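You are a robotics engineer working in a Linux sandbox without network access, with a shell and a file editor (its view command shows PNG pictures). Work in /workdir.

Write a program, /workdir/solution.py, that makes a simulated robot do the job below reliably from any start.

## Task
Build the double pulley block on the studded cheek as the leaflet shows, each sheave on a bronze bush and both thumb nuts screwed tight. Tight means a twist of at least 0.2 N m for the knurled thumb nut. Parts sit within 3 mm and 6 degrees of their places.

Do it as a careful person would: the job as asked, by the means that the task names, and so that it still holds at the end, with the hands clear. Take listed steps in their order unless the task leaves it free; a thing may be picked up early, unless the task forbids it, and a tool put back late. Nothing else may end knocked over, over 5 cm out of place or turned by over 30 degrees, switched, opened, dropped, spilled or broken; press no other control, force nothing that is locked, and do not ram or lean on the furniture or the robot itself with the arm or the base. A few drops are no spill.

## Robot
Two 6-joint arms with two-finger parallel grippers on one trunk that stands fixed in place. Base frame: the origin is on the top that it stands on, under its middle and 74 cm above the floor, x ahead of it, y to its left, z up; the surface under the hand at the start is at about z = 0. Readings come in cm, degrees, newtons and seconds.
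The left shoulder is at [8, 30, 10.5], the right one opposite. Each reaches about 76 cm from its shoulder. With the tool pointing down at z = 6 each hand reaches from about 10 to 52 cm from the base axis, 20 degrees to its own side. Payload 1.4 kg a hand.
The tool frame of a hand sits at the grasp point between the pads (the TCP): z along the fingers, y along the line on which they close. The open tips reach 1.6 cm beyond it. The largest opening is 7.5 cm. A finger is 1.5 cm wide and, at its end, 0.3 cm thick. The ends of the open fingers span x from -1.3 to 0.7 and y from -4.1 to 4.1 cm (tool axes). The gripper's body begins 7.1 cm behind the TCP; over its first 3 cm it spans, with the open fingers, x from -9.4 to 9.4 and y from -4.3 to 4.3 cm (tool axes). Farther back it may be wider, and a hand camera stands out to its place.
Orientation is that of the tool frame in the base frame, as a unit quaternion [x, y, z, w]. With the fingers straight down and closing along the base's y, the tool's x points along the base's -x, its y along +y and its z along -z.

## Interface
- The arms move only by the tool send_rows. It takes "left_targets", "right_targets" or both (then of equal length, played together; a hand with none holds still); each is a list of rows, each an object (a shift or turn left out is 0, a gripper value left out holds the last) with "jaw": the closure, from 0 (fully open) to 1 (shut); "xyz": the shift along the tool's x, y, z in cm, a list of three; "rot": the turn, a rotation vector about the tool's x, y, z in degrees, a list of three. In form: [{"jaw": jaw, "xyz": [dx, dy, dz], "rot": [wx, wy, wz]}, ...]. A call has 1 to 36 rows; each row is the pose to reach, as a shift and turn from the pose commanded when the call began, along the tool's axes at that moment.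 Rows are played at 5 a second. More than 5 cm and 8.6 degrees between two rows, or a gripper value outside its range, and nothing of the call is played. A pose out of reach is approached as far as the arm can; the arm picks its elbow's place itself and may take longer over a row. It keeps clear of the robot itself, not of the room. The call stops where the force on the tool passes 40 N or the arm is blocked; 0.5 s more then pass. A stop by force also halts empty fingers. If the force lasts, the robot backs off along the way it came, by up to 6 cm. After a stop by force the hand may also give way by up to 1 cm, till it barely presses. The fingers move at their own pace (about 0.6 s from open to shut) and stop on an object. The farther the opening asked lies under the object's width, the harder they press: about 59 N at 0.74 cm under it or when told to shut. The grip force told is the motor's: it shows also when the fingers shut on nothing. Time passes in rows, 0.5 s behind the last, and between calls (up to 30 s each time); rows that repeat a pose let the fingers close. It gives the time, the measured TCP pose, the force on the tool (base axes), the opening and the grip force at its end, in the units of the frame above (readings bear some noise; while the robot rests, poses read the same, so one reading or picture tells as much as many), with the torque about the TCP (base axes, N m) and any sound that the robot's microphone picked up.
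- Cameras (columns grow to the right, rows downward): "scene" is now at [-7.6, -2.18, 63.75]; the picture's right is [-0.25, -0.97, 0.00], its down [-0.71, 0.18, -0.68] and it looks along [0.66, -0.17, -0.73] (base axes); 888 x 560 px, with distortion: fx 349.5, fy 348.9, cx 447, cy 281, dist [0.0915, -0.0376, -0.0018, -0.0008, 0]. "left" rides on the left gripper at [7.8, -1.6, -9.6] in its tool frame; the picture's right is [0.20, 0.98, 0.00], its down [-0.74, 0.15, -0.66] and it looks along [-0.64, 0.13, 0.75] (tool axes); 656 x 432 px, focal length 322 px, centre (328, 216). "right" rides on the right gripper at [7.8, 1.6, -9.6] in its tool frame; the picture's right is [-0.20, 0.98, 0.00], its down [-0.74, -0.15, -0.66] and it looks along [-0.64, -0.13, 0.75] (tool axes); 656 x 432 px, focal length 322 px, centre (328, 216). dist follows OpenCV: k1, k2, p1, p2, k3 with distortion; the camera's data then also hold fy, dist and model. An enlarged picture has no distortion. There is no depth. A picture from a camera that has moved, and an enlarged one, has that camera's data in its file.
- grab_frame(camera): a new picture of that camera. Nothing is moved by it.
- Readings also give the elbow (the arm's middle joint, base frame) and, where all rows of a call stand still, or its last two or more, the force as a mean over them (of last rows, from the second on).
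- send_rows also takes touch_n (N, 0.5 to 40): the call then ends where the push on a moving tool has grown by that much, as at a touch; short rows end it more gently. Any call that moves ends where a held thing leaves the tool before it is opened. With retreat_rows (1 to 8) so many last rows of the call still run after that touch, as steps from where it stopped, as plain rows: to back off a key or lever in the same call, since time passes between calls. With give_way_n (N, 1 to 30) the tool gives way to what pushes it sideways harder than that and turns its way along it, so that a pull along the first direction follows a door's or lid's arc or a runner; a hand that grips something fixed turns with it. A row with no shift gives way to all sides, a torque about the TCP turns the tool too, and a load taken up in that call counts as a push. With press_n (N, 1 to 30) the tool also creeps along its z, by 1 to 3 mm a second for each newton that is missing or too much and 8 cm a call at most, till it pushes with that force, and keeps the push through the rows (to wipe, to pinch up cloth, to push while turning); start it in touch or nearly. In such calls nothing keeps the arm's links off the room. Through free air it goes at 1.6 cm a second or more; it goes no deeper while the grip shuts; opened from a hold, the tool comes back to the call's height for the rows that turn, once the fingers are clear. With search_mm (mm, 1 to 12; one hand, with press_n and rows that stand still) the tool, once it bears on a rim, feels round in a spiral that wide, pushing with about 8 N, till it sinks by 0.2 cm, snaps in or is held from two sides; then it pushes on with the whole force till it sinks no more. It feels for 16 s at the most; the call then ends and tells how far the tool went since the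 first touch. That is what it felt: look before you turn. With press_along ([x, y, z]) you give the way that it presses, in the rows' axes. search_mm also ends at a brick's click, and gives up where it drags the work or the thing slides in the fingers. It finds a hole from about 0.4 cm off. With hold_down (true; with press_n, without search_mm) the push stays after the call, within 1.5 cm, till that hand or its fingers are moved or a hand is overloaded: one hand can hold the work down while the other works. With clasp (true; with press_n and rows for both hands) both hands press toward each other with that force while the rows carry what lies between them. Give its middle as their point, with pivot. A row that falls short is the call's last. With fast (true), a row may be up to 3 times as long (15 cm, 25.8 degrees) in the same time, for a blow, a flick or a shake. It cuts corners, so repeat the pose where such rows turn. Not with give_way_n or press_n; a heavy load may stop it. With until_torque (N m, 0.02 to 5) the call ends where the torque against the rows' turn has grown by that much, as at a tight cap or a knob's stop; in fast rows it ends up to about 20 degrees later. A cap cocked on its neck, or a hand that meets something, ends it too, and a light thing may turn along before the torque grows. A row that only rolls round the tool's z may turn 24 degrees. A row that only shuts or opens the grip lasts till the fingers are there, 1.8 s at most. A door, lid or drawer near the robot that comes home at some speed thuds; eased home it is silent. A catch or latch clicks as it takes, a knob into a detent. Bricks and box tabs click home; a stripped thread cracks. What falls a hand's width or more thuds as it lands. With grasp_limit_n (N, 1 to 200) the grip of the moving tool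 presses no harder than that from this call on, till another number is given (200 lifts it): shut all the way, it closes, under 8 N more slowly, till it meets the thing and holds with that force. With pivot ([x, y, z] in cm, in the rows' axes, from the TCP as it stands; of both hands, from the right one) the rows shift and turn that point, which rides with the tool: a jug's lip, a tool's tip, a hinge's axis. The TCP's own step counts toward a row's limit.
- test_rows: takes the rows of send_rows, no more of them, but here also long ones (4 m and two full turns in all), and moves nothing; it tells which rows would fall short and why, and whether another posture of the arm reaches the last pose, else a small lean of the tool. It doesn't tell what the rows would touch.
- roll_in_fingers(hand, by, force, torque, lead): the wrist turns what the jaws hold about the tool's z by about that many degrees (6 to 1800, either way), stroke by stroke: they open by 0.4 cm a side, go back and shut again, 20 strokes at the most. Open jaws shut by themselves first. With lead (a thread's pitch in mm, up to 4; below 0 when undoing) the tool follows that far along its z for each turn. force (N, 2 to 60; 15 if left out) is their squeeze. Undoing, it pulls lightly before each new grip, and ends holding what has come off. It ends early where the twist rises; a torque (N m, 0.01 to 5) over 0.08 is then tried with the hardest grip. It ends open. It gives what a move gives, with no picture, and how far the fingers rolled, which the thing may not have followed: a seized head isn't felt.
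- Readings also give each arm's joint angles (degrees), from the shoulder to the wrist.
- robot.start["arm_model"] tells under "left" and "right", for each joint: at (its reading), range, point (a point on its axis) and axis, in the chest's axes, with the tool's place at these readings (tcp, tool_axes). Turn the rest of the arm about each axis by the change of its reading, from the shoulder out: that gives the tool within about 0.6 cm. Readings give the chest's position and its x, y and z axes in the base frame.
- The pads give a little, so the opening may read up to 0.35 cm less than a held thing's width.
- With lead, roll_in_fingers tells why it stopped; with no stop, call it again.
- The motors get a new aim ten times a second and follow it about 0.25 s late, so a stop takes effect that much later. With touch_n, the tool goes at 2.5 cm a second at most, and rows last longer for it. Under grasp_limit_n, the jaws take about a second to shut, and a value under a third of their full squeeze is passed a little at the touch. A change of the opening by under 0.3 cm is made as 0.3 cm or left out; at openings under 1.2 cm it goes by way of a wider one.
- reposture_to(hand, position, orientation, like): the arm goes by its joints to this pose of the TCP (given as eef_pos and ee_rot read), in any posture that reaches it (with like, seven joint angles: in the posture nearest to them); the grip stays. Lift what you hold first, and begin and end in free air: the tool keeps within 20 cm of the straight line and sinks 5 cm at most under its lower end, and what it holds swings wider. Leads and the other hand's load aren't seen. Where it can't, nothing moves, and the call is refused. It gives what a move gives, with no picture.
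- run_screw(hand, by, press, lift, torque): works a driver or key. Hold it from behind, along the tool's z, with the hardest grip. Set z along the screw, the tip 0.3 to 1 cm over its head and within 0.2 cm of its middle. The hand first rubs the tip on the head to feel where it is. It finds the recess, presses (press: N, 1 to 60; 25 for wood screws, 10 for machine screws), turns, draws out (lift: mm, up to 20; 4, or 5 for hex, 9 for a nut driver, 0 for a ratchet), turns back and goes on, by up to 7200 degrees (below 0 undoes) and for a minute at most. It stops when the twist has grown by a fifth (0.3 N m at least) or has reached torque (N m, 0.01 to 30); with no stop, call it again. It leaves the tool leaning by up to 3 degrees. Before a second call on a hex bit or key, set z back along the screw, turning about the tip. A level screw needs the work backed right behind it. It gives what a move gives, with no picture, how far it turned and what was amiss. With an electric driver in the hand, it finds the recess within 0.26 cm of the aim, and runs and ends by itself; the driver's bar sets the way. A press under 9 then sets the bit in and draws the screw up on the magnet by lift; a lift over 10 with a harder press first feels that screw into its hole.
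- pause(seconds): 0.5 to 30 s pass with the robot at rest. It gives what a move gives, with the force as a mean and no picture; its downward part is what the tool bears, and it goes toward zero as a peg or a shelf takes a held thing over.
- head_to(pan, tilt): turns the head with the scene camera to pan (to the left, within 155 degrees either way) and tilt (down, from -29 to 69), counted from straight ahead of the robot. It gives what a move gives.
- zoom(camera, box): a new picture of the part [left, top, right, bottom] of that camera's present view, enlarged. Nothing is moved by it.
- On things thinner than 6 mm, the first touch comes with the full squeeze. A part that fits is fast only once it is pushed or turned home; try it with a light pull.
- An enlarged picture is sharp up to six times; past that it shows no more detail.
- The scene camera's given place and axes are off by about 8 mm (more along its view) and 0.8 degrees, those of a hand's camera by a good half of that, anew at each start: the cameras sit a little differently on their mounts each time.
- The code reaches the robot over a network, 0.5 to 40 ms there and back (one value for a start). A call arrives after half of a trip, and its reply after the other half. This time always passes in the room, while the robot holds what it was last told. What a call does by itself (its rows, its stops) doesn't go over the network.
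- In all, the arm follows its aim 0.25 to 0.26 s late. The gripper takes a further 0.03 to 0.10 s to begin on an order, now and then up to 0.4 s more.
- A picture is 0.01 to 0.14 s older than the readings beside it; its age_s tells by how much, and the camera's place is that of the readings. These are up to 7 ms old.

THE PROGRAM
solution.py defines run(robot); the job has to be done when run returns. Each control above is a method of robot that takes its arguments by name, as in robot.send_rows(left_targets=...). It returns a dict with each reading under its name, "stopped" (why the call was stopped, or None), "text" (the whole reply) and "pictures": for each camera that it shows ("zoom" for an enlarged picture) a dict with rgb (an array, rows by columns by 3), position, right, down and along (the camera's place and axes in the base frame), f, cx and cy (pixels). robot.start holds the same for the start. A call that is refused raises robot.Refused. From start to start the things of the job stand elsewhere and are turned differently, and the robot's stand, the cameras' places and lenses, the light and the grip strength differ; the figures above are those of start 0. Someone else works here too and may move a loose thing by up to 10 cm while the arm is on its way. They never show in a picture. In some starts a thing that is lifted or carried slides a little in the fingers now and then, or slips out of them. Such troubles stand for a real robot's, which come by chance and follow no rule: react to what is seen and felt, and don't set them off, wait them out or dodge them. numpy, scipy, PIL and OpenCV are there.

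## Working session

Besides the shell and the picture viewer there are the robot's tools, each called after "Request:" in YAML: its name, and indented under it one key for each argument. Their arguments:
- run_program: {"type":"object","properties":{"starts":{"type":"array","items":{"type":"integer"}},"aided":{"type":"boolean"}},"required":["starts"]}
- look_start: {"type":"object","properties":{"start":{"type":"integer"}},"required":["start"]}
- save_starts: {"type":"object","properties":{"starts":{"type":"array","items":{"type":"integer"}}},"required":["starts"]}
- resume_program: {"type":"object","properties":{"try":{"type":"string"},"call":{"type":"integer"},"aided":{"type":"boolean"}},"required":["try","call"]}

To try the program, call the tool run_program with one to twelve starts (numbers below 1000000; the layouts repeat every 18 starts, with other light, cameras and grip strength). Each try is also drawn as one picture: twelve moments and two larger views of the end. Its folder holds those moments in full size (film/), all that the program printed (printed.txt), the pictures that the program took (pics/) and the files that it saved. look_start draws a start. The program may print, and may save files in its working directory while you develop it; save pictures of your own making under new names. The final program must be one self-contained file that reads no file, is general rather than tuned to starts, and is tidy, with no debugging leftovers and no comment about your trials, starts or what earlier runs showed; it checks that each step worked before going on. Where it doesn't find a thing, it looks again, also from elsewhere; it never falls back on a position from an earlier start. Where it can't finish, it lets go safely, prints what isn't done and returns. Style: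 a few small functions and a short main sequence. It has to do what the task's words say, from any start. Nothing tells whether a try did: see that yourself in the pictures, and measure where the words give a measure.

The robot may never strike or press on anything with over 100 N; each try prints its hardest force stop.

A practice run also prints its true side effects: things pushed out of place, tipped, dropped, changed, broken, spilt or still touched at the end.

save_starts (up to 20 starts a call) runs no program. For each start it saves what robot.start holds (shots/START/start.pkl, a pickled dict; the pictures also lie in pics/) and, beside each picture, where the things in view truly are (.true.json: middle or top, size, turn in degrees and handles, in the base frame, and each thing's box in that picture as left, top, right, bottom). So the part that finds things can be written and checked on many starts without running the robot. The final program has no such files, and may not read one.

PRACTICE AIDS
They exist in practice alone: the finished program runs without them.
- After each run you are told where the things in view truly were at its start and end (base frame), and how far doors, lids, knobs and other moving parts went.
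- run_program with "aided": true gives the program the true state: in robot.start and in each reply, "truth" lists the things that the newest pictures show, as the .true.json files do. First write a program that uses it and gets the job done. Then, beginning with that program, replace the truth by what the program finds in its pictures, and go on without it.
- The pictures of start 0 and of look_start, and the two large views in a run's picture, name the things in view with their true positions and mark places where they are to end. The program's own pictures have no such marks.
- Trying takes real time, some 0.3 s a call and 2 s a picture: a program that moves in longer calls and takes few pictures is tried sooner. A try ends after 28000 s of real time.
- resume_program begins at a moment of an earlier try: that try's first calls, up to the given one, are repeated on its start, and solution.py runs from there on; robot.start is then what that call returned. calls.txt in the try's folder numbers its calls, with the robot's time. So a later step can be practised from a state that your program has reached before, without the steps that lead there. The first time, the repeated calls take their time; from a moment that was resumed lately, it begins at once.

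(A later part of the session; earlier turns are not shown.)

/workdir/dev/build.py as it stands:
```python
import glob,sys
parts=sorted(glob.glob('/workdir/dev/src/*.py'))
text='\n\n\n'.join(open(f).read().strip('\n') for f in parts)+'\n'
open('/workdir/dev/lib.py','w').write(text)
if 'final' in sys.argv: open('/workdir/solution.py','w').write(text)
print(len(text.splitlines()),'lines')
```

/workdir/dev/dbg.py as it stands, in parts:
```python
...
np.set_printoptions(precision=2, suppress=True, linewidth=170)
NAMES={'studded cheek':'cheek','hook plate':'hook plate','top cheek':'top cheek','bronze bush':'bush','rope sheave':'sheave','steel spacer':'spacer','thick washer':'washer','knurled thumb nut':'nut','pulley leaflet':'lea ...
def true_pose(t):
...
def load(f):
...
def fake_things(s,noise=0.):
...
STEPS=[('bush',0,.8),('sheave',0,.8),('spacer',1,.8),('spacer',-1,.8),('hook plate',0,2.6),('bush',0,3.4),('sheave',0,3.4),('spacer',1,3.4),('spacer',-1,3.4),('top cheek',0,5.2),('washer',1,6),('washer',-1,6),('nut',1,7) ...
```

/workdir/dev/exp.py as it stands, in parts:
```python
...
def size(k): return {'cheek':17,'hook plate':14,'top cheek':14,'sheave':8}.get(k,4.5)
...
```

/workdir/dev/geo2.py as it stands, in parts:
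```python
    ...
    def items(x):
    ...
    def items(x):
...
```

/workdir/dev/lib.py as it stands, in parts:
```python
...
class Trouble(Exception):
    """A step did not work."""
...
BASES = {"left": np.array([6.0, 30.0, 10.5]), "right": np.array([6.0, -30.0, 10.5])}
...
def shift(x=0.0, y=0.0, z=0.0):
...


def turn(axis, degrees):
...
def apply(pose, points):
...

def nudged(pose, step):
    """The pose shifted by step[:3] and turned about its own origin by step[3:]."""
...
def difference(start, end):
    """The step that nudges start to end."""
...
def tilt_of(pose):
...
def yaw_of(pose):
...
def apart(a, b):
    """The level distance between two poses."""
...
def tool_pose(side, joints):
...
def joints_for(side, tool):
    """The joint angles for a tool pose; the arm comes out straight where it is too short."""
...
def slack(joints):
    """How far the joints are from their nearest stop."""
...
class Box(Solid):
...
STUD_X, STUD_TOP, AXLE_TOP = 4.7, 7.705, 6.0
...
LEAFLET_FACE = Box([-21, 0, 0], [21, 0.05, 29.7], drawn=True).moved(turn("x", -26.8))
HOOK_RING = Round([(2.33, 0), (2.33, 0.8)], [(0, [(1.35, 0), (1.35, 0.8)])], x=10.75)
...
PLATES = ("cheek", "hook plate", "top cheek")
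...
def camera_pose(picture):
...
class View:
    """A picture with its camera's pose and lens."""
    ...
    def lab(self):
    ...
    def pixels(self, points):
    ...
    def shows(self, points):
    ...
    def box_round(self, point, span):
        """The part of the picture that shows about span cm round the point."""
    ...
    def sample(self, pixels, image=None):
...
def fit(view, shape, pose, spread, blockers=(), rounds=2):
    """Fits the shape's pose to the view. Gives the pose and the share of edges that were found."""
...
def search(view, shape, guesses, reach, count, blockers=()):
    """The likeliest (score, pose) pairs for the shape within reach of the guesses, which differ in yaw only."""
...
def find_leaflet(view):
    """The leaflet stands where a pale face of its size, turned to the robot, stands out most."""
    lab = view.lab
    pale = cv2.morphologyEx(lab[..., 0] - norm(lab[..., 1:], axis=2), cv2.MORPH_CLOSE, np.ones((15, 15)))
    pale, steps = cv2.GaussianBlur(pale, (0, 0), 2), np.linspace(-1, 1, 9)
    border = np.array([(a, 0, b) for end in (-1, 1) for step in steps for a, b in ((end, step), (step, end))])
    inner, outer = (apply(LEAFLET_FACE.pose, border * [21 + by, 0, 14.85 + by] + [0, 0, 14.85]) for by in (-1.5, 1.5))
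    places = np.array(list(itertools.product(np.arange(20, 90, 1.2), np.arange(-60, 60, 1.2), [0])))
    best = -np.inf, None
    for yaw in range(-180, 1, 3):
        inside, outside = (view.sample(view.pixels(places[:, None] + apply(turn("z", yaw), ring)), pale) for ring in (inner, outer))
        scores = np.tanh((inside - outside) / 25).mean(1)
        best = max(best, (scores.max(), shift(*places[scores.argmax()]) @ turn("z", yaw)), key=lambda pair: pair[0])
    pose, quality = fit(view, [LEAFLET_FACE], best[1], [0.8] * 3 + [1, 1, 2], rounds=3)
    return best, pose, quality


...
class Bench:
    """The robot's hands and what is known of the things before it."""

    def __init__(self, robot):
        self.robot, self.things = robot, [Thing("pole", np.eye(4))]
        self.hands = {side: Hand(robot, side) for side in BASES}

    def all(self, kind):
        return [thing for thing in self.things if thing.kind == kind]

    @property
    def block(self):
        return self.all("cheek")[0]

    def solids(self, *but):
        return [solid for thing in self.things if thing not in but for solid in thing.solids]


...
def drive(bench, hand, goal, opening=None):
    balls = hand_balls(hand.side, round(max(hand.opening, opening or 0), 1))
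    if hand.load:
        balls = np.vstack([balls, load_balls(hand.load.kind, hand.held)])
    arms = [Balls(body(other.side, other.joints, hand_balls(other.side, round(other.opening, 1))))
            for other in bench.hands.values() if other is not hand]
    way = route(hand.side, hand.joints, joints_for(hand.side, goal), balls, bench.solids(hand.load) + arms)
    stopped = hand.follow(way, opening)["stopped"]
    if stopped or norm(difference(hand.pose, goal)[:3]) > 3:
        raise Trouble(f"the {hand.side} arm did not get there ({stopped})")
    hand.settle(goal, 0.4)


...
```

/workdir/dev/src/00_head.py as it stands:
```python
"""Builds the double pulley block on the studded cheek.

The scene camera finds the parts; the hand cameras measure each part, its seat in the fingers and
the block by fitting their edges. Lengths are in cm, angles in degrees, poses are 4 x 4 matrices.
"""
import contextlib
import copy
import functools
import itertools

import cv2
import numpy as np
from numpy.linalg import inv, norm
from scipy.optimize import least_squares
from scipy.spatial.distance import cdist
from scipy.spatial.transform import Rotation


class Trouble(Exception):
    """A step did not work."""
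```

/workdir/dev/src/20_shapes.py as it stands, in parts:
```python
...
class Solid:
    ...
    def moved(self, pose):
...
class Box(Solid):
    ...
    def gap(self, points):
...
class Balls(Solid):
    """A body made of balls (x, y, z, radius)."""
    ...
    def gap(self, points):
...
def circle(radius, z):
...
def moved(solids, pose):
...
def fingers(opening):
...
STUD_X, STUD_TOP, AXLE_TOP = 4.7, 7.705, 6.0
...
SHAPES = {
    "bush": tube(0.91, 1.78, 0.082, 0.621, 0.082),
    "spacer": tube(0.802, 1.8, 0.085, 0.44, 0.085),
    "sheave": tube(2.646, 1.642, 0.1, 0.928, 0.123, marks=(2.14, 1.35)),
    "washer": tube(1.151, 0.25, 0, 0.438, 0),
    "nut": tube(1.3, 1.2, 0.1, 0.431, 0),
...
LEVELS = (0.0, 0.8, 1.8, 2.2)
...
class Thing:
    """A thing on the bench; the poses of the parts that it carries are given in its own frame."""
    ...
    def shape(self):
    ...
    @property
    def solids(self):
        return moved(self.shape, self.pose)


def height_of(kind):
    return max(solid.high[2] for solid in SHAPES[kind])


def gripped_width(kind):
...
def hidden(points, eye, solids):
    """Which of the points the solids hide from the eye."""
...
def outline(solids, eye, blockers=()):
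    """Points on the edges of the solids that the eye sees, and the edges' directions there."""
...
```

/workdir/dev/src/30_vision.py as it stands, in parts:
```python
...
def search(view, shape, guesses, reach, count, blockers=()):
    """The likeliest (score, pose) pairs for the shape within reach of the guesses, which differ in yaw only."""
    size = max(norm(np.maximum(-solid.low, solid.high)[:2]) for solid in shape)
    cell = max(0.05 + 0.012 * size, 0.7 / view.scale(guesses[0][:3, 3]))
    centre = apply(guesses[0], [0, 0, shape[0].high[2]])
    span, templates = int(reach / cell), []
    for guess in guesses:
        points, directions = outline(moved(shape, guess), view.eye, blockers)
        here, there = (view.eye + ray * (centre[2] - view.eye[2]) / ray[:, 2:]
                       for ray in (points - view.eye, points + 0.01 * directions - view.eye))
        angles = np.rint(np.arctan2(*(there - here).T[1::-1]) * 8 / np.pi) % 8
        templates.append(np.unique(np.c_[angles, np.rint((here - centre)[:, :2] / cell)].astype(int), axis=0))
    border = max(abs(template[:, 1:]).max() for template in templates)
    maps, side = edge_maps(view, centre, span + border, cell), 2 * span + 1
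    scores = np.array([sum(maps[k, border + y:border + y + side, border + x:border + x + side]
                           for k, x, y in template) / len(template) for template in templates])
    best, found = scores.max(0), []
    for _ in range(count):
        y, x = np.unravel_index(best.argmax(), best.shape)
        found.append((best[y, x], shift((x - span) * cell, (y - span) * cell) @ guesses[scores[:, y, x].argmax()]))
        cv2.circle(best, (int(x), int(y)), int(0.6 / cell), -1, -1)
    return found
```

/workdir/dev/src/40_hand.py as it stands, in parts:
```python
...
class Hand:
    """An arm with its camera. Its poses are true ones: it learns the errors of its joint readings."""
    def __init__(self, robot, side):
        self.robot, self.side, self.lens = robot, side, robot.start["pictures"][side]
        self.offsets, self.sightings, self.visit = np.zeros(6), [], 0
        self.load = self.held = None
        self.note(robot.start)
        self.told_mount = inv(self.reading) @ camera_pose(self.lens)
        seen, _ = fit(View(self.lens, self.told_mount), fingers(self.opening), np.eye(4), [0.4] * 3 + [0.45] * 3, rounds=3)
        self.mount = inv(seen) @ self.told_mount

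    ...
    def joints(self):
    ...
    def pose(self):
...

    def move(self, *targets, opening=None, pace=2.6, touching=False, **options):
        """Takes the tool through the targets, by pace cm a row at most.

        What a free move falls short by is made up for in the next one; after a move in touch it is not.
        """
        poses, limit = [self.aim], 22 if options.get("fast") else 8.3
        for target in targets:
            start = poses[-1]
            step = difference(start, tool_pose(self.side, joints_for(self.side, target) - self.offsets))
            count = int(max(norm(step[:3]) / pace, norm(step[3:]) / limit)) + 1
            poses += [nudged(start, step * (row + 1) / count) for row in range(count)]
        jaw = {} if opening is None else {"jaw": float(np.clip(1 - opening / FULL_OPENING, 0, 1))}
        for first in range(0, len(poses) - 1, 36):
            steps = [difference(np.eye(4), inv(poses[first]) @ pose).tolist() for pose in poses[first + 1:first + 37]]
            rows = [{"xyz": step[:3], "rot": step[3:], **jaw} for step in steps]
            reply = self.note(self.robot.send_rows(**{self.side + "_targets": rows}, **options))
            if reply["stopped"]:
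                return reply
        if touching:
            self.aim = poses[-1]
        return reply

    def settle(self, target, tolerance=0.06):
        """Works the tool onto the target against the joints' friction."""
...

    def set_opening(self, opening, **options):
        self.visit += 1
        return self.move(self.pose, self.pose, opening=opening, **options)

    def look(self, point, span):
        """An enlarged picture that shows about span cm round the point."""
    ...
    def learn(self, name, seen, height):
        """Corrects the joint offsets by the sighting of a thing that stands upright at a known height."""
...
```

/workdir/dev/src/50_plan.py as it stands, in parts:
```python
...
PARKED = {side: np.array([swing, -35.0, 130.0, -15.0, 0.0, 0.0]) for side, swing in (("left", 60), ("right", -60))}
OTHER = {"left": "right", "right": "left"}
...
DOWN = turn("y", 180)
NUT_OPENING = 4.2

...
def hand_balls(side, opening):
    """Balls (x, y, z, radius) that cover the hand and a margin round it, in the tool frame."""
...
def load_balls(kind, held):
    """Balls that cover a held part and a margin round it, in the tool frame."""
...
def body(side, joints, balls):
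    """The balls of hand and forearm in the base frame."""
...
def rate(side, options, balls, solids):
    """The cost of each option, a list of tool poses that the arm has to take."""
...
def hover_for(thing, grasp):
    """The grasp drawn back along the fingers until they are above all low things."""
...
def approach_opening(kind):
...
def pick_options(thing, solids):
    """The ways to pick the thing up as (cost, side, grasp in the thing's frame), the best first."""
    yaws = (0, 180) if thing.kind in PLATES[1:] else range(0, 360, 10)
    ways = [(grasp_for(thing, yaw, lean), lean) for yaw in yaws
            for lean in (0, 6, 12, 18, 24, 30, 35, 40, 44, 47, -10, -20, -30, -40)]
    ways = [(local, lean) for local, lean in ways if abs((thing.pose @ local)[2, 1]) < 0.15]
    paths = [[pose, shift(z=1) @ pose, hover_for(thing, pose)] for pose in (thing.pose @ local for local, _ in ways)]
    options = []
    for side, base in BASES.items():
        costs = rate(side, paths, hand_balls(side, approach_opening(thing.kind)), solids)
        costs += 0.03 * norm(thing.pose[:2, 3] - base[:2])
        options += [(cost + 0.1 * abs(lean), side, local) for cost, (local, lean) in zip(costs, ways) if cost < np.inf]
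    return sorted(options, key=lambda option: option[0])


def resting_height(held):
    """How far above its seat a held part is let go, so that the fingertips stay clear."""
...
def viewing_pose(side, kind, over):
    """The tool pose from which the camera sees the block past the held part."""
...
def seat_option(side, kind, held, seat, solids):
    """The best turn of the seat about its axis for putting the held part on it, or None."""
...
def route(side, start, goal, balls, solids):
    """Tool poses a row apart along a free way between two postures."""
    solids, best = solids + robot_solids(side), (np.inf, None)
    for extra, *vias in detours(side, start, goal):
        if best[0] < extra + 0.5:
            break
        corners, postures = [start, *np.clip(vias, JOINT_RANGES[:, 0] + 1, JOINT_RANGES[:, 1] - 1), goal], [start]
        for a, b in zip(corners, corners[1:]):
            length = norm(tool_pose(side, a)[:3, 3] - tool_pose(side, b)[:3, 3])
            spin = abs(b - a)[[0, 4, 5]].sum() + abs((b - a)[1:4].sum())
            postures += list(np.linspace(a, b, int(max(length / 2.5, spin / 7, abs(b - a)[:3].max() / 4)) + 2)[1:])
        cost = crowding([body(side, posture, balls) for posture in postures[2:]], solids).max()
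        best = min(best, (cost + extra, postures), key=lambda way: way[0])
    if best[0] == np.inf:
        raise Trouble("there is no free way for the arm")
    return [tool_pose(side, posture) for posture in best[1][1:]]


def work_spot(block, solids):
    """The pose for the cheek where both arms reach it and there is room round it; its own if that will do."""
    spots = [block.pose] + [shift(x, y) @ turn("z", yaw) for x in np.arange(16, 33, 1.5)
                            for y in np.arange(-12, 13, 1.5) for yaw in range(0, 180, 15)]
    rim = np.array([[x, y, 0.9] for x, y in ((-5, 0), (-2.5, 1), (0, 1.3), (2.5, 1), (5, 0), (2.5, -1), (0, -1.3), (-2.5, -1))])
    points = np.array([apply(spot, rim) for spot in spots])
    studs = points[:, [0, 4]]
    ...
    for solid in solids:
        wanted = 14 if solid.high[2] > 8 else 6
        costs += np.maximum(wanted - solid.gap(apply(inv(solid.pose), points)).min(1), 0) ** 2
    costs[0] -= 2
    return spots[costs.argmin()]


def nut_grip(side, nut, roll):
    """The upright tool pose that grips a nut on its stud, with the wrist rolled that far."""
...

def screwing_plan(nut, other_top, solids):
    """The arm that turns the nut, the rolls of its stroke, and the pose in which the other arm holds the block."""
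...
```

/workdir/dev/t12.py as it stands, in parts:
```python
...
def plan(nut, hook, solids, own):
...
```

```bash
cd /workdir; python3 - <<'E'
def sub(p,a,b):
    s=open(p).read(); assert s.count(a)==1,(p,a,s.count(a)); open(p,'w').write(s.replace(a,b))
V='dev/src/30_vision.py'
sub(V,'''    centre = apply(guesses[0], [0, 0, shape[0].high[2]])
    span, templates = int(reach / cell), []
    for guess in guesses:
        points, directions = outline(moved(shape, guess), view.eye, blockers)
        here,''','''    outlines = [outline(moved(shape, guess), view.eye, blockers) for guess in guesses]
    if min(len(points) for points, _ in outlines) < 20:
        return []
    centre = np.r_[guesses[0][:2, 3], np.median(outlines[0][0][:, 2])]
    span, templates = int(reach / cell), []
    for points, directions in outlines:
        here,''')
S='dev/src/20_shapes.py'
sub(S,'''def height_of(kind):''','''def levelled(pose):
    """The pose stood exactly upright on the nearest level, unless it clearly leans."""
    level = min(LEVELS, key=lambda height: abs(height - pose[2, 3]))
    return pose if tilt_of(pose) > 8 else shift(*pose[:2, 3], level) @ turn("z", yaw_of(pose))


def height_of(kind):''')
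sub(S,'''    def solids(self):
        return moved(self.shape, self.pose)
''','''    def solids(self):
        return moved(self.shape, self.pose)

    @property
    def middle(self):
        return apply(self.pose, [0, 0, height_of(self.kind) / 2])
''')
H='dev/src/40_hand.py'
sub(H,'''            if reply["stopped"]:
                return reply
''','''            if self.load and self.opening < gripped_width(self.load.kind) - 0.6:
                kind, self.load = self.load.kind, None
                raise Trouble(f"the {kind} is not in the fingers")
            if reply["stopped"]:
                return reply
''')
sub(H,'''        return self.move(self.pose, self.pose, opening=opening, **options)''','''        return self.move(self.pose, self.pose, opening=opening)''')
sub(H,'''def set_opening(self, opening, **options):''','''def set_opening(self, opening):''')
P='dev/src/50_plan.py'
s=open(P).read(); i=s.index('def screwing_plan')
s=s[:i]+'''def screwing_plan(nut, other, solids):
    """The arm that turns the nut, the rolls of its stroke, and the other arm's pose astride the other nut."""
    away = np.degrees(np.arctan2(*(other - nut)[1::-1, 3]))
    forks = [shift(*other[:2, 3], other[2, 3] + 0.7) @ turn("z", away + yaw) @ turn("y", lean) @ turn("z", roll)
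             @ DOWN @ shift(z=-0.9) for yaw in range(-45, 46, 15) for lean in (25, 35, 45, 55, 65) for roll in (0, 180)]
    rolls, plans = np.arange(100, -101, -10), []
    for side, helper in OTHER.items():
        grips, balls = [nut_grip(side, nut, roll) for roll in rolls], hand_balls(side, NUT_OPENING)
        usable = rate(side, [[shift(z=0.5) @ grip] for grip in grips], balls, solids) < np.inf
        worker = [Balls(body(side, joints_for(side, grip), balls)) for grip in grips]
        costs = rate(helper, [[fork, shift(z=3) @ fork] for fork in forks], hand_balls(helper, NUT_OPENING), solids)
        for cost, fork in zip(costs, forks):
            if cost < np.inf:
                arm = body(helper, joints_for(helper, fork), hand_balls(helper, FORK_OPENING))
                free = usable & [(solid.gap(arm[:, :3]) - arm[:, 3]).min() > 1.5 for solid in worker]
                stroke = max((rolls[free & (np.cumsum(~free) == run)] for run in range(len(rolls))), key=len)
                if len(stroke) > 4:
                    askew = abs(fork[:2, 1] @ turn("z", away)[:2, 0])
                    plans.append((cost + 60 / len(stroke) + 2 * askew**2, side, stroke, fork))
    if not plans:
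        raise Trouble("there is no room to turn the nut")
    return min(plans, key=lambda plan: plan[0])[1:]
'''
s=s.replace("NUT_OPENING = 4.2","NUT_OPENING, FORK_OPENING = 4.2, 2.9")
open(P,'w').write(s)
E
python3 dev/build.py; cat > dev/t9.py <<'E'
from dbg import *
def stack(P,hook=0):
    B=Thing('cheek',P)
    for k,x,z in STEPS: B.parts.append(Thing(k,shift(x*STUD_X,0,z)@turn('z',hook*(k=='hook plate'))))
    return B
if __name__=='__main__':
  for x,y in ((18,3),(24,-8),(29,2)):
    for yaw in range(0,180,20):
        B=stack(shift(x,y)@turn('z',yaw)); out=[]; t0=time.time()
        for sg in (1,-1):
            try:
                side,rolls,P=screwing_plan(B.pose@shift(sg*STUD_X,0,6.25),B.pose@shift(-sg*STUD_X,0,7 if sg>0 else 6.25),B.solids+SHAPES['pole'])
                hs=OTHER[side]
                out.append('%s %3d lean%.0f ask%.1f slack%3.0f'%(side[0],rolls[0]-rolls[-1],180-tilt_of(P),abs(P[:3,1]@B.pose[:3,0]),slack(joints_for(hs,P))))
            except Trouble: out.append('FAIL')
        print(x,y,yaw,out,'%.0fs'%(time.time()-t0),flush=True)
E
OMP_NUM_THREADS=1 python3 dev/t9.py
```

```text
1013 lines
18 3 0 ['r  70 lean65 ask0.7 slack 18', 'l  70 lean25 ask0.3 slack  8'] 1s
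18 3 20 ['l  80 lean65 ask0.5 slack 21', 'FAIL'] 1s
18 3 40 ['l  80 lean65 ask0.5 slack 14', 'r  80 lean55 ask0.0 slack 14'] 1s
18 3 60 ['l  80 lean65 ask0.5 slack 16', 'r 110 lean55 ask0.0 slack 34'] 1s
18 3 80 ['l 200 lean65 ask0.7 slack 23', 'r  80 lean55 ask0.0 slack 11'] 1s
18 3 100 ['l 200 lean65 ask0.3 slack 14', 'r  70 lean65 ask0.0 slack  8'] 1s
18 3 120 ['l 200 lean65 ask0.0 slack 23', 'r  80 lean65 ask0.3 slack  7'] 1s
18 3 140 ['l 200 lean65 ask0.0 slack 13', 'r  80 lean65 ask0.0 slack 15'] 1s
18 3 160 ['l 200 lean55 ask0.3 slack 12', 'r  80 lean65 ask0.3 slack 21'] 1s
24 -8 0 ['r  70 lean65 ask0.7 slack 35', 'r  70 lean65 ask0.7 slack 13'] 1s
24 -8 20 ['l  70 lean55 ask0.0 slack  9', 'r  70 lean25 ask0.3 slack 11'] 1s
24 -8 40 ['l 200 lean65 ask0.5 slack 19', 'r  80 lean45 ask0.0 slack 15'] 1s
24 -8 60 ['l 200 lean65 ask0.5 slack 16', 'r  80 lean55 ask0.0 slack 21'] 1s
24 -8 80 ['l 200 lean65 ask0.3 slack 24', 'r  70 lean65 ask0.0 slack 38'] 1s
24 -8 100 ['l 140 lean65 ask0.0 slack 25', 'r  80 lean65 ask0.0 slack 26'] 1s
24 -8 120 ['l 120 lean65 ask0.3 slack 26', 'r  80 lean65 ask0.0 slack 23'] 1s
24 -8 140 ['l 100 lean65 ask0.5 slack 25', 'r  80 lean65 ask0.0 slack 30'] 1s
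24 -8 160 ['l  80 lean65 ask0.7 slack 20', 'r  80 lean65 ask0.3 slack 36'] 1s
29 2 0 ['r 200 lean55 ask0.3 slack 28', 'FAIL'] 2s
29 2 20 ['l 200 lean55 ask0.3 slack 13', 'r  60 lean25 ask0.3 slack  7'] 2s
29 2 40 ['l 180 lean55 ask0.7 slack 28', 'r  70 lean35 ask0.0 slack  7'] 2s
29 2 60 ['l 200 lean65 ask0.7 slack  9', 'r  80 lean55 ask0.0 slack 22'] 2s
29 2 80 ['l 200 lean65 ask0.5 slack 23', 'r 120 lean55 ask0.0 slack 21'] 1s
29 2 100 ['l 200 lean65 ask0.3 slack 23', 'r  70 lean65 ask0.0 slack 24'] 1s
29 2 120 ['l 200 lean65 ask0.0 slack 24', 'r  80 lean65 ask0.5 slack 28'] 1s
29 2 140 ['l 200 lean65 ask0.3 slack 13', 'r  80 lean65 ask0.5 slack 16'] 1s
29 2 160 ['l 200 lean65 ask0.7 slack 23', 'r  80 lean65 ask0.5 slack 14'] 1s
```

```bash
cd /workdir; sed -i 's/\.min() > 1.5 for solid in worker/.min() > 0.8 for solid in worker/; s/for lean in (25, 35, 45, 55, 65) for roll/for lean in range(15, 76, 10) for roll/' dev/src/50_plan.py; python3 dev/build.py; cat > dev/t15.py <<'E'
from t9 import *
for s in range(18):
    things=fake_things(s); B=[t for t in things if t.kind=='cheek'][0]; spot=work_spot(B,[so for t in things if t is not B for so in t.solids])
    fixed=[so for t in things if t.kind in('pole','leaflet','rack','stand') for so in t.solids]; out=[]
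    for hook in (0,180):
        K=stack(spot,hook)
        for sg in (1,-1):
            try:
                side,rolls,P=screwing_plan(spot@shift(sg*STUD_X,0,6.25),spot@shift(-sg*STUD_X,0,7 if sg>0 else 6.25),K.solids+fixed)
                out.append('%s%3d/%.0f/%.1f'%(side[0],rolls[0]-rolls[-1],180-tilt_of(P),abs(P[:3,1]@spot[:3,0])))
            except Trouble: out.append('FAIL')
    print(s,B.pose[:2,3],round(yaw_of(B.pose))%180,'' if spot is B.pose else 'MOVE %s %d'%(spot[:2,3],yaw_of(spot)),*out,flush=True)
E
OMP_NUM_THREADS=1 python3 dev/t15.py
```

```text
1013 lines
0 [29.1 -0.1] 178  l 80/35/0.7 r200/75/0.0 l 80/35/0.7 r200/75/0.0
1 [22.5  2.5] 141  l200/55/0.3 r160/75/0.3 l200/55/0.3 r160/75/0.3
2 [27.9 -1.2] 144 MOVE [20.5 -3. ] 45 l150/75/0.3 r200/55/0.0 l150/75/0.3 r200/55/0.0
3 [25.  -3.3] 167 MOVE [19.  0.] 75 l200/65/0.7 r200/75/0.0 l 90/65/0.0 r200/75/0.0
4 [30.6 -3.4] 91 MOVE [19. -3.] 59 l130/75/0.5 r200/75/0.0 l130/75/0.5 r200/75/0.0
5 [21.8 -4. ] 92 MOVE [19. -3.] 59 l130/75/0.5 r200/75/0.0 l130/75/0.5 r200/75/0.0
6 [ 49.4 -30.9] 101 MOVE [20.5  6. ] 150 l200/55/0.3 r200/75/0.0 l200/55/0.3 r200/75/0.0
7 [ 44.6 -39. ] 117 MOVE [17.5  3. ] 90 l200/65/0.5 r200/75/0.0 l 80/75/0.0 r200/75/0.0
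8 [ 41.9 -24.2] 59 MOVE [25. -3.] 29 l170/75/0.3 r 70/25/0.0 l170/75/0.3 r 70/25/0.0
9 [ 34.3 -42.4] 99 MOVE [17.5 -9. ] 14 l 90/75/0.3 r 90/75/0.5 l 90/75/0.3 r 90/75/0.5
10 [29.3 -6.1] 58 MOVE [23.5 -1.5] 0 l160/75/0.5 r 80/55/0.7 l160/75/0.5 r 80/55/0.7
11 [ 27.2 -13.5] 79 MOVE [25.   1.5] 119 l200/65/0.0 r140/75/0.5 l200/55/0.3 r140/75/0.5
12 [27.3  5.2] 75 MOVE [25.  3.] 150 l200/55/0.3 r200/75/0.0 l200/55/0.3 r200/75/0.0
13 [31.8 -8.1] 13 MOVE [19. -3.] 59 l130/75/0.5 r200/75/0.0 l130/75/0.5 r200/75/0.0
14 [  3.3 -51.5] 156 MOVE [19.  -1.5] 75 l200/65/0.5 r200/75/0.0 l 90/65/0.0 r200/75/0.0
15 [ 30.5 -10.1] 93 MOVE [22.  0.] 135 l200/55/0.0 r160/75/0.3 l200/55/0.0 r160/75/0.3
16 [26.3 14.3] 60 MOVE [19.  -1.5] 75 l200/65/0.5 r200/75/0.0 l 90/65/0.0 r200/75/0.0
17 [ 37.4 -37.1] 153 MOVE [17.5  7.5] 150 l200/55/0.3 r110/75/0.0 l200/55/0.3 r110/75/0.0
```

```bash
cd /workdir; cat > dev/src/60_survey.py <<'E'
# ---------------------------------------------------------------- the bench

class Bench:
    """The robot's hands and what is known of the things before it."""

    def __init__(self, robot):
        self.robot, self.things = robot, [Thing("pole", np.eye(4))]
        self.hands = {side: Hand(robot, side) for side in BASES}
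        self.scene_error, self.refuted = np.eye(4), []
        self.random, self.setbacks = np.random.default_rng(0), 0

    def all(self, *kinds):
        return [thing for thing in self.things if thing.kind in kinds]

    @property
    def block(self):
        return self.all("cheek")[0]

    @property
    def holder(self):
        return next((hand for hand in self.hands.values() if hand.load), None)

    def solids(self, *but):
        return [solid for thing in self.things if thing not in but for solid in thing.solids]

    def correct(self, seen, drift):
        """Shifts all that only the scene camera has seen by the drift that a hand saw for one thing."""
        self.scene_error = shift(*drift) @ self.scene_error
        for thing in self.things:
            if thing is not seen and thing.kind not in ("pole", "cheek"):
                thing.pose = shift(*drift) @ thing.pose


def drive(bench, hand, goal, opening=None):
    """Takes the hand to the goal by a free way."""
    arms = [Balls(body(other.side, other.joints, other.balls())) for other in bench.hands.values() if other is not hand]
    way = route(hand.side, hand.joints, joints_for(hand.side, goal), hand.balls(opening), bench.solids(hand.load) + arms)
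    stopped = hand.move(*way, opening=opening)["stopped"]
    if stopped or norm(difference(hand.pose, goal)[:3]) > 3:
        raise Trouble(f"the {hand.side} arm did not get there ({stopped})")
    hand.settle(goal, 0.4)


def park(bench, *but):
    for hand in bench.hands.values():
        parked = tool_pose(hand.side, PARKED[hand.side])
        if hand not in but and norm(difference(hand.pose, parked)[:3]) > 3:
            drive(bench, hand, parked)


def travel(bench, hand, goal, opening=None):
    """Takes the hand to the goal, with the other arm out of the way."""
    park(bench, hand)
    drive(bench, hand, goal, opening)


# ---------------------------------------------------------------- finding the things

COUNTS = {"cheek": 1, "hook plate": 1, "top cheek": 1, "stand": 1, "sheave": 2, "nut": 2, "washer": 2, "bush": 2, "spacer": 4}
PRECEDENCE = {"cheek": 4, "hook plate": 3, "top cheek": 2, "stand": 1}
LOOKOUTS = [("right", 25), ("left", -25), ("right", -25), ("left", 25), ("right", -80), ("left", 80)]


def slid(pose, eye, height):
    """The pose slid along the line of sight to that height."""
    ray = pose[:3, 3] - eye
    return shift(*ray * (height - pose[2, 3]) / ray[2]) @ pose


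def find_leaflet(view):
    """The leaflet stands where a pale face of its size, turned to the robot, stands out most."""
    pale = cv2.morphologyEx(view.lab[..., 0] - norm(view.lab[..., 1:], axis=2), cv2.MORPH_CLOSE, np.ones((15, 15)))
    pale, guesses = cv2.GaussianBlur(pale, (0, 0), 2), []
    border = np.array([(a, 0, b) for end in (-1, 1) for step in np.linspace(-1, 1, 9) for a, b in ((end, step), (step, end))])
    rings = [apply(LEAFLET_FACE.pose, border * [21 + by, 0, 14.85 + by] + [0, 0, 14.85]) for by in (-1.5, 1.5)]
    places = np.array(list(itertools.product(np.arange(20, 90, 1.2), np.arange(-60, 60, 1.2), [0])))
    for yaw in range(-180, 1, 3):
        inside, outside = (view.sample(view.pixels(places[:, None] + apply(turn("z", yaw), ring)), pale) for ring in rings)
        scores = np.tanh((inside - outside) / 25).mean(1)
        guesses.append((scores.max(), shift(*places[scores.argmax()]) @ turn("z", yaw)))
    score, guess = max(guesses, key=FIRST)
    if score < 0.35:
        raise Trouble("the leaflet is not in view")
    pose, _ = fit(view, [LEAFLET_FACE], guess, [0.8, 0.8, 0.8, 0.5, 0.5, 2], rounds=3)
    return Thing("leaflet", levelled(slid(pose, view.eye, 0)))


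def scene_look(bench, box):
    picture = bench.robot.zoom(camera="scene", box=box)["pictures"]["zoom"]
    return View(picture, bench.scene_error @ camera_pose(picture))


def bench_views(bench, hand=None):
    """Enlarged pictures, with their middles, of the 20 cm squares that the scene camera or a hand's camera shows."""
    lens = hand.lens if hand else bench.robot.grab_frame(camera="scene")["pictures"]["scene"]
    whole = View(lens, hand.pose @ hand.mount if hand else camera_pose(lens))
    if not bench.all("leaflet"):
        bench.things.append(find_leaflet(scene_look(bench, [0, 0, *whole.size.tolist()])))
    squares = [np.array([x, y, 0.0]) for x in range(-10, 71, 20) for y in range(-60, 61, 20)]
    squares = [middle for middle in squares if whole.shows(middle) and norm(middle[:2] - whole.eye[:2]) < 1.5 * whole.eye[2]
               and apply(inv(bench.all("leaflet")[0].pose), middle)[1] < 12]
    return [(middle, hand.look(middle, 30) if hand else scene_look(bench, whole.box_round(middle, 30))) for middle in squares]


def candidates(views, shape, turns, blockers):
    """The best (merit, pose, view) for the shape, which lies in one of the given turns."""
    guesses = []
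    for middle, view in views:
        count = int(10 * shape[0].high[2] / (0.15 * view.eye[2])) + 1
        for x, y in itertools.product((np.arange(count) * 2 + 1 - count) * 10 / count, repeat=2):
            found = search(view, shape, [shift(x, y) @ shift(*middle) @ pose for pose in turns], 10 / count + 0.2, 3)
            guesses += [(score, pose, view) for score, pose in found if not hidden(pose[None, :3, 3] + [0, 0, 1], view.eye, blockers)]
    for score, guess, view in sorted(guesses, key=FIRST, reverse=True)[:24]:
        pose, quality = fit(view, shape, guess, [0.2, 0.2, 0.3, 1, 1, 3 if len(turns) > 1 else 0], rounds=1)
        yield score + quality, pose, view


def finds_of(bench, views, kind, toppled):
    """Likely (merit, kind, pose, eye) for things of the kind, upright or toppled."""
    known = bench.block if kind == "cheek" and bench.all(kind) else Thing(kind.replace("hook plate", "top cheek"), np.eye(4))
    height = {"hook plate": 1.8, "top cheek": 1.8, "washer": 1.5}.get(kind, 0)
    turns = [shift(z=height) @ turn("z", yaw_of(known.pose) + yaw) for yaw in (range(-90, 90, 9) if kind in PRECEDENCE else [0])]
    if toppled:
        turns = [shift(z=1.4) @ turn("z", yaw) @ turn("y", 44 if kind == "washer" else 90) @ shift(z=-height_of(kind) / 2)
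                 for yaw in range(0, 360 if kind == "washer" else 180, 15)]
    for merit, pose, view in candidates(views, known.shape, turns, bench.all("leaflet")[0].solids):
        if kind == "hook plate":
            ends = [(fit(view, [HOOK_RING], end, [0.08] * 3 + [0.5] * 3, rounds=0)[1], end) for end in (pose, pose @ turn("z", 180))]
            ring, pose = max(ends, key=FIRST)
            merit *= ring > 0.35
        if merit > (0.68 if kind == "stand" else 0.95):
            yield merit, kind, pose, view.eye


def laid_down(kind, pose, eye, things):
    """The thing, slid along the line of sight until it rests on what is beneath it."""
    dip = SHAPES[kind][0].high[0] * np.sin(np.radians(tilt_of(pose))) * (tilt_of(pose) > 8)
    racks = [thing.solids[0] for thing in things if thing.kind == "rack"]
    props = [(2.2, post) for thing in things if thing.kind == "stand" and not dip for post in thing.solids[1:]]
    props += [(0.8, thing.solids[0]) for thing in things if thing.kind in ("stand", "rack")]
    if kind in PLATES[1:]:
        props = [(1.8, rack) for rack in racks or [Box([-200, -200, 0], [200, 200, 1])]]
    for level, prop in props:
        resting = slid(pose, eye, level + dip)
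        if (abs(apply(inv(prop.pose), resting[:3, 3]) - (prop.high + prop.low) / 2) < (prop.high - prop.low) / 2)[:2].all():
            return Thing(kind, levelled(resting))
    return Thing(kind, levelled(slid(pose, eye, dip)))


def sort_out(bench, finds, wanted):
    """The fixtures and the best finds that neither overlap nor hide each other, as many of each kind as wanted."""
    things = bench.all("pole", "leaflet", "rack", "stand")
    hands = [solid for hand in bench.hands.values() for solid in hand.solids]

    def rank(find):
        merit, kind, pose, _ = find
        doubts = sum(old.kind == kind and apart(old.pose, pose) < 2.5 and abs(tilt_of(old.pose) - tilt_of(pose)) < 20
                     for old in bench.refuted)
        return 0.15 * doubts - merit - PRECEDENCE.get(kind, 0)

    for _, kind, pose, eye in sorted(finds, key=rank):
        thing = laid_down(kind, pose, eye, things)
        rim = apply(thing.pose, circle(0.8 * SHAPES[kind][0].high[1], height_of(kind) if kind != "cheek" else 0.8))
        if (sum(other.kind == kind for other in things) < wanted[kind]
                and all(norm(other.middle - thing.middle) > 1.3 for other in things if other.kind not in ("rack", "stand"))
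                and hidden(rim, eye, hands + [solid for other in things for solid in other.solids]).mean() < 0.6):
            things.append(thing)
            if kind == "cheek" and bench.all(kind):
                thing.parts = bench.block.parts
            if kind == "hook plate" and not bench.all("rack"):
                things.append(Thing("rack", shift(z=-1.8) @ thing.pose))
    return things


def survey(bench):
    """Finds the block and the loose parts; for any that are missing it looks again with an arm elsewhere."""
    loads = [hand.load for hand in bench.hands.values() if hand.load]
    taken = loads + [part for block in bench.all("cheek") for part in block.parts]
    wanted = {kind: count - sum(thing.kind == kind for thing in taken) for kind, count in COUNTS.items()}
    finds, things = [], bench.all("stand")

    def missing():
        return [kind for kind, count in wanted.items() if sum(thing.kind == kind for thing in things) < count]

    for side, swing in [(None, 0)] + LOOKOUTS:
        views = []
        with contextlib.suppress(Trouble):
            if side:
                travel(bench, bench.hands[side], tool_pose(side, [swing, *LOOKING]))
            views = bench_views(bench) + (bench_views(bench, bench.hands[side]) if side else [])
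        for toppled in (False, True):
            finds += [find for kind in missing() if views and not (toppled and kind in PRECEDENCE)
                      for find in finds_of(bench, views, kind, toppled)]
            things = sort_out(bench, finds, wanted)
        if not missing():
            break
    if "cheek" in missing():
        raise Trouble("the cheek is nowhere to be seen")
    bench.things = things + loads
E
cat > dev/src/70_job.py <<'E'
# ---------------------------------------------------------------- measuring with the hand cameras

def spread_for(thing, shifted, tilted):
    return [shifted] * 3 + [tilted, tilted, tilted if thing.kind in PLATES or tilt_of(thing.pose) > 8 else 0]


def in_the_way(bench, thing):
    """The solids that may hide the thing."""
    hands = bench.hands.values()
    return [solid for hand in hands for solid in hand.solids] + bench.solids(thing, *(hand.load for hand in hands))


def sight(bench, hand, thing, reach=0.0):
    """Measures the thing's pose, which may lie within reach of where it was, and gives its drift."""
    view = hand.look(thing.middle, 2.4 * thing.shape[0].high[0] + 2 * reach + 2)
    blockers, guesses = in_the_way(bench, thing), [thing.pose]
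    if reach:
        turns = [nudged(thing.pose, [0, 0, 0, 0, 0, yaw]) for yaw in (range(-12, 13, 4) if thing.kind in PLATES else [0])]
        guesses += [pose for _, pose in search(view, thing.shape, turns, reach, 3, blockers)]
    pose, quality = max((fit(view, thing.shape, guess, spread_for(thing, 0.2, 2), blockers) for guess in guesses), key=LAST)
    if quality < 0.5:
        bench.refuted.append(copy.copy(thing))
        raise Trouble(f"the {thing.kind} is not where it was")
    if tilt_of(thing.pose) < 8:
        pose = hand.learn(id(thing), pose, levelled(thing.pose)[2, 3])
    drift, thing.pose = pose[:2, 3] - thing.pose[:2, 3], pose
    return drift


def check_hold(hand):
    """Measures how the load sits in the fingers."""
    load = Thing(hand.load.kind, hand.pose @ hand.held)
    view = hand.look(load.middle, 2.4 * load.shape[0].high[0] + 3)
    fits = [fit(view, load.shape, hand.pose @ hand.held, spread_for(load, 0.2 * wide, 3 * wide), hand.solids[:2], rounds)
            for wide, rounds in ((1, 2), (3, 4))]
    pose, quality = fits[fits[1][1] > fits[0][1] + 0.05]
    if quality < 0.45:
        raise Trouble(f"the {load.kind} has shifted in the fingers")
    hand.held = inv(hand.pose) @ pose


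def check_seat(bench, hand, part, play=0.3):
    """Measures the block and how high the part lies on it, which has to be within play of its seat."""
    block = bench.block
    sight(bench, hand, block, 0.8)
    seated = Thing(part.kind, block.pose @ part.pose)
    view = hand.look(seated.middle, 2.4 * seated.shape[0].high[0] + 3)
    others = moved(SHAPES["cheek"] + [solid for other in block.parts if other is not part for solid in other.solids], block.pose)
    pose, quality = fit(view, seated.shape, seated.pose, [0.08, 0.08, play, 1, 1, 0], in_the_way(bench, block) + others)
    height = (inv(block.pose) @ pose)[2, 3]
    if quality < 0.4 or abs(height - part.pose[2, 3]) > 2 * play:
        raise Trouble(f"the {part.kind} is not on its seat")
    return height


def calibrate(bench, hand):
    """Looks at the cheek from several postures, which shows the errors of the arm's joint readings."""
    x, y, _ = bench.block.pose[:3, 3]
    swing = np.degrees(np.arctan2(y - BASES[hand.side][1], x - BASES[hand.side][0]))
    hand.visit += 1
    for roll, lean, ahead, aside in ((0, 0, 1, -5), (0, 0, 1, 5), (60, 0, 2, 0), (0, 20, 3, 0), (-60, 0, 2, 0)):
        with contextlib.suppress(Trouble):
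            travel(bench, hand, shift(x, y, 11.5) @ turn("z", swing + roll) @ turn("y", -lean) @ DOWN @ shift(ahead, aside))
            sight(bench, hand, bench.block, 2.0)


# ---------------------------------------------------------------- handling the parts

def choose_grasp(bench, thing, seat):
    """The hand and the grasp that serve both for picking the thing up and for putting it on its seat."""
    solids = bench.solids(thing)
    options = pick_options(Thing(thing.kind, levelled(thing.pose)), solids)
    luck = np.random.default_rng(bench.setbacks).uniform(0, bench.setbacks, len(options))
    for index in np.argsort(luck + [cost for cost, _, _ in options])[:60]:
        _, side, local = options[index]
        if seat_option(side, thing.kind, inv(local), seat, solids) is not None:
            return bench.hands[side], local
    raise Trouble(f"there is no way to grip the {thing.kind}")


def pick(bench, thing, seat):
    """Picks the thing up in a way that suits the seat, and gives the hand that holds it."""
    for _ in range(3):
        hand, local = choose_grasp(bench, thing, seat)
        travel(bench, hand, hover_for(thing, thing.pose @ local), approach_opening(thing.kind))
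        drift = sight(bench, hand, thing, 2.5)
        bench.correct(thing, drift)
        if norm(drift) < 0.7:
            break
    hand.settle(hover_for(thing, thing.pose @ local), 0.15)
    sight(bench, hand, thing)
    grasp = thing.pose @ local
    hand.move(shift(z=0.3) @ grasp, pace=1.0)
    hand.settle(grasp, 0.08)
    if thing.kind == "washer" and thing.pose[2, 3] < 1.2 and tilt_of(thing.pose) < 20:
        hand.move(shift(z=-0.45) @ grasp, touching=True)
    held = inv(hand.pose) @ thing.pose
    hand.set_opening(0)
    hand.load, hand.held = thing, shift(y=-(held @ shift(z=height_of(thing.kind) / 2))[1, 3]) @ held
    hand.move(shift(z=1.4) @ grasp, pace=0.7)
    hand.settle(hover_for(thing, grasp), 0.3)
    return hand


def let_go(hand):
    """Opens the fingers a little and lifts them straight up, clear of the studs."""
    if hand.load:
        thing, hand.load = hand.load, None
        thing.pose = hand.pose @ hand.held
        hand.set_opening(gripped_width(thing.kind) + 0.8)
    hand.lift(STUD_TOP + 1.4)


def set_down(bench, hand, spot):
    """Puts the load down on the bench."""
    down = spot @ inv(hand.held)
    travel(bench, hand, shift(z=3) @ down)
    hand.settle(shift(z=0.5) @ down, 0.2)
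    hand.move(shift(z=-0.4) @ down, pace=0.4, touching=True)
    let_go(hand)


def move_cheek(bench):
    """Brings the cheek to a free place that both arms reach."""
    block = bench.block
    spot = work_spot(block, bench.solids(block))
    if spot is not block.pose:
        hand = bench.holder or pick(bench, block, spot)
        check_hold(hand)
        set_down(bench, hand, spot @ turn("z", seat_option(hand.side, "cheek", hand.held, spot, bench.solids(block)) or 0))
        sight(bench, hand, block, 1.0)


def thread_on(bench, hand, seat):
    """Lowers the load over the tip of its stud, axle or bush, and on to its seat."""
    kind, block = hand.load.kind, bench.block
    entry = {"bush": AXLE_TOP, "sheave": seat[2, 3] + height_of("bush")}.get(kind, STUD_TOP) - seat[2, 3]

    def aim(height):
        return block.pose @ shift(z=height) @ seat @ inv(hand.held)

    hand.settle(viewing_pose(hand.side, kind, aim(STUD_TOP + 0.5 - seat[2, 3])), 0.2)
    for _ in range(4):
        hand.settle(viewing_pose(hand.side, kind, aim(entry + 0.4)), 0.15)
        check_hold(hand)
        sight(bench, hand, block, 0.5)
        hand.move(aim(entry + 0.5), pace=1.0)
        hand.settle(aim(entry + 0.3), 0.05)
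        low = aim(entry - 0.9)
        for radius in (0, 0.15, 0.25):
            hand.move(*[shift(x, y) @ low for x, y, _ in circle(radius, 0)[::2] if radius], low, pace=0.4, touching=True)
            if difference(aim(entry), hand.pose)[2] < -0.5:
                rest = aim(resting_height(hand.held))
                for _ in range(3):
                    if difference(rest, hand.pose)[2] > 0.15 and kind != "nut":
                        hand.aim = hand.reading
                        hand.move(rest, pace=0.8)
                return
        hand.settle(aim(entry + 0.7), 0.2)
    raise Trouble(f"the {kind} does not go on")


def add_part(bench, kind, stud, height):
    """Fetches a part, puts it on its seat on the block and checks that it lies there."""
    block, seat = bench.block, shift(stud * STUD_X, 0, height)
    if not bench.all(kind):
        raise Trouble(f"no {kind} is to be seen")
    hand = bench.holder or pick(bench, min(bench.all(kind), key=lambda thing: apart(thing.pose, block.pose)), block.pose @ seat)
    thing = hand.load
    check_hold(hand)
    yaw = seat_option(hand.side, kind, hand.held, block.pose @ seat, bench.solids(thing))
    if yaw is None:
        raise Trouble(f"there is no way to put the {kind} on")
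    part = Thing(kind, seat @ turn("z", yaw))
    over = block.pose @ shift(z=STUD_TOP + 0.5 - height) @ part.pose @ inv(hand.held)
    travel(bench, hand, viewing_pose(hand.side, kind, over))
    sight(bench, hand, block, 2.5)
    thread_on(bench, hand, part.pose)
    let_go(hand)
    bench.things.remove(thing)
    block.parts.append(part)
    check_seat(bench, hand, part)


# ---------------------------------------------------------------- screwing the nuts tight

def steady(bench, hand, fork):
    """Sets the fingers astride a nut, in a pose given in the block's frame, so that the block cannot turn."""
    block = bench.block
    travel(bench, hand, shift(z=3) @ block.pose @ fork, NUT_OPENING)
    sight(bench, hand, block, 2.0)
    hand.settle(shift(z=2.5) @ block.pose @ fork, 0.15)
    hand.move(block.pose @ fork, pace=1.0)
    hand.settle(block.pose @ fork, 0.15)
    hand.set_opening(FORK_OPENING)


def stroke(hand, nut, rolls):
    """Grips the nut, turns it through the rolls and lets go. Gives the angle, and whether the twist ended it."""
    grips = [nut_grip(hand.side, nut, roll) for roll in np.linspace(rolls[0], rolls[-1], (rolls[0] - rolls[-1]) // 7)]
    hand.settle(grips[0], 0.15)
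    hand.set_opening(0)
    if abs(hand.opening - gripped_width("nut")) > 0.6:
        raise Trouble("the nut is not in the fingers")
    before = hand.joints[5]
    stopped = hand.move(*grips[1:], touching=True, until_torque=TWIST)["stopped"]
    angle = abs(hand.joints[5] - before)
    hand.set_opening(NUT_OPENING)
    hand.move(*grips[int(angle / 7.5) // 2 * 2::-2], fast=True)
    return angle, "torque" in (stopped or "")


def tighten(bench, index):
    """Screws a nut down and tight with one hand while the other steadies the block."""
    block = bench.block
    nut, other = block.parts[-2:][index], block.parts[-2:][1 - index]
    side, rolls, fork = screwing_plan(block.pose @ shift(nut.pose[0, 3], 0, NUT_SEAT), block.pose @ other.pose, bench.solids())
    hand, helper = bench.hands[side], bench.hands[OTHER[side]]
    steady(bench, helper, inv(block.pose) @ fork)
    drive(bench, hand, shift(z=2.5) @ nut_grip(side, block.pose @ nut.pose, rolls[0]), NUT_OPENING)
    sight(bench, hand, block, 1.5)
    turned, stops = 0, 0
    while stops < 2:
        if turned > 3600:
            raise Trouble("the nut does not come tight")
        angle, stopped = stroke(hand, block.pose @ nut.pose, rolls)
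        nut.pose[2, 3] = max(nut.pose[2, 3] - PITCH * angle / 360, NUT_SEAT)
        turned, stops = turned + max(angle, 30), (stops + 1) * stopped
    hand.lift(STUD_TOP + 1.4)
    nut.pose[2, 3] = check_seat(bench, hand, nut)
    if nut.pose[2, 3] > NUT_SEAT + 0.2:
        raise Trouble("the nut has stuck above its seat")
    nut.pose[2, 3] = NUT_SEAT
    clear_hands(bench)


# ---------------------------------------------------------------- the job

def clear_hands(bench):
    """Lifts the hands off the work, with any load, and parks them."""
    for hand in bench.hands.values():
        if not hand.load and hand.opening < NUT_OPENING - 0.3:
            hand.set_opening(hand.opening + 1.2)
        hand.lift(STUD_TOP + 1.4)
    park(bench)
E
python3 - <<'E'
def sub(p,a,b):
    s=open(p).read(); assert s.count(a)==1,(p,a,s.count(a)); open(p,'w').write(s.replace(a,b))
sub('dev/src/00_head.py','import itertools\n','import itertools\nimport operator\n')
sub('dev/src/00_head.py','''import Rotation

''','''import Rotation

FIRST, LAST = operator.itemgetter(0), operator.itemgetter(-1)

''')
P='dev/src/50_plan.py'
sub(P,'NUT_OPENING, FORK_OPENING = 4.2, 2.9','LOOKING = [-15.0, 90.0, 5.0 - 10, 0.0, 0.0]\nNUT_OPENING, FORK_OPENING, NUT_SEAT, PITCH, TWIST = 4.2, 2.9, 6.25, 0.125, 0.35')
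sub(P,'''    costs[0] -= 2
''','''    costs += [spot[0, 0] ** 2 for spot in spots]
    costs[0] -= 2
''')
sub(P,'plans.append((cost + 60 / len(stroke) + 2 * askew**2, side, stroke, fork))','plans.append((cost + 60 / len(stroke) + 2 * askew**2 + 2 * fork[2, 2], side, stroke, fork))')
s=open(P).read().replace('key=lambda option: option[0]','key=FIRST').replace('key=lambda way: way[0]','key=FIRST').replace('key=lambda plan: plan[0]','key=FIRST'); open(P,'w').write(s)
H='dev/src/40_hand.py'
sub(H,'''    def move(self''','''    def balls(self, opening=None):
        """Balls that cover the hand, opened at least that far, and its load."""
        balls = hand_balls(self.side, round(max(self.opening, opening or 0), 1))
        return np.vstack([balls, load_balls(self.load.kind, self.held)]) if self.load else balls

    def move(self''')
sub(H,'''    def set_opening''','''    def lift(self, height):
        """Raises the fingertips, and any load, straight up to that height at least."""
        lowest = min(apply(self.pose, [0, 0, 1.6])[2], (self.pose @ self.held)[2, 3] if self.load else np.inf)
        if lowest < height - 0.5:
            self.move(shift(z=height - lowest) @ self.pose, pace=1.5)

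    def set_opening''')
E
python3 dev/build.py; cat > /tmp/a.py <<'E'
from dbg import *
for q in ([0,-35,130,-15,0,0],[0,-15,90,-5,0,0],[0,-25,100,-5,0,0],[0,-25,105,-15,0,0],[0,-30,105,-15,0,0],[0,-30,110,-25,0,0]):
    T=tool_pose('right',np.array(q,float)); print(q,T[:3,3],T[:3,2],apply(T,[7.8,1.6,-9.6]),T[:3,:3]@[-.64,-.13,.75])
E
cp /tmp/a.py dev/t16.py; python3 dev/t16.py
```

```text
1244 lines
[0, -35, 130, -15, 0, 0] [ 17.63 -30.    11.54] [ 0.17  0.   -0.98] [  8.28 -28.4   19.64] [ 0.76 -0.13 -0.63]
[0, -15, 90, -5, 0, 0] [ 27.36 -30.    24.05] [ 0.34  0.   -0.94] [ 16.75 -28.4   30.4 ] [ 0.86 -0.13 -0.49]
[0, -25, 100, -5, 0, 0] [ 23.04 -30.    22.48] [ 0.34  0.   -0.94] [ 12.43 -28.4   28.83] [ 0.86 -0.13 -0.49]
[0, -25, 105, -15, 0, 0] [ 26.1  -30.    20.95] [ 0.42  0.   -0.91] [ 14.97 -28.4   26.36] [ 0.9  -0.13 -0.41]
[0, -30, 105, -15, 0, 0] [ 25.12 -30.    22.49] [ 0.5   0.   -0.87] [ 13.56 -28.4   26.9 ] [ 0.93 -0.13 -0.33]
[0, -30, 110, -25, 0, 0] [ 28.06 -30.    21.32] [ 0.57  0.   -0.82] [ 16.17 -28.4   24.71] [ 0.95 -0.13 -0.25]
```

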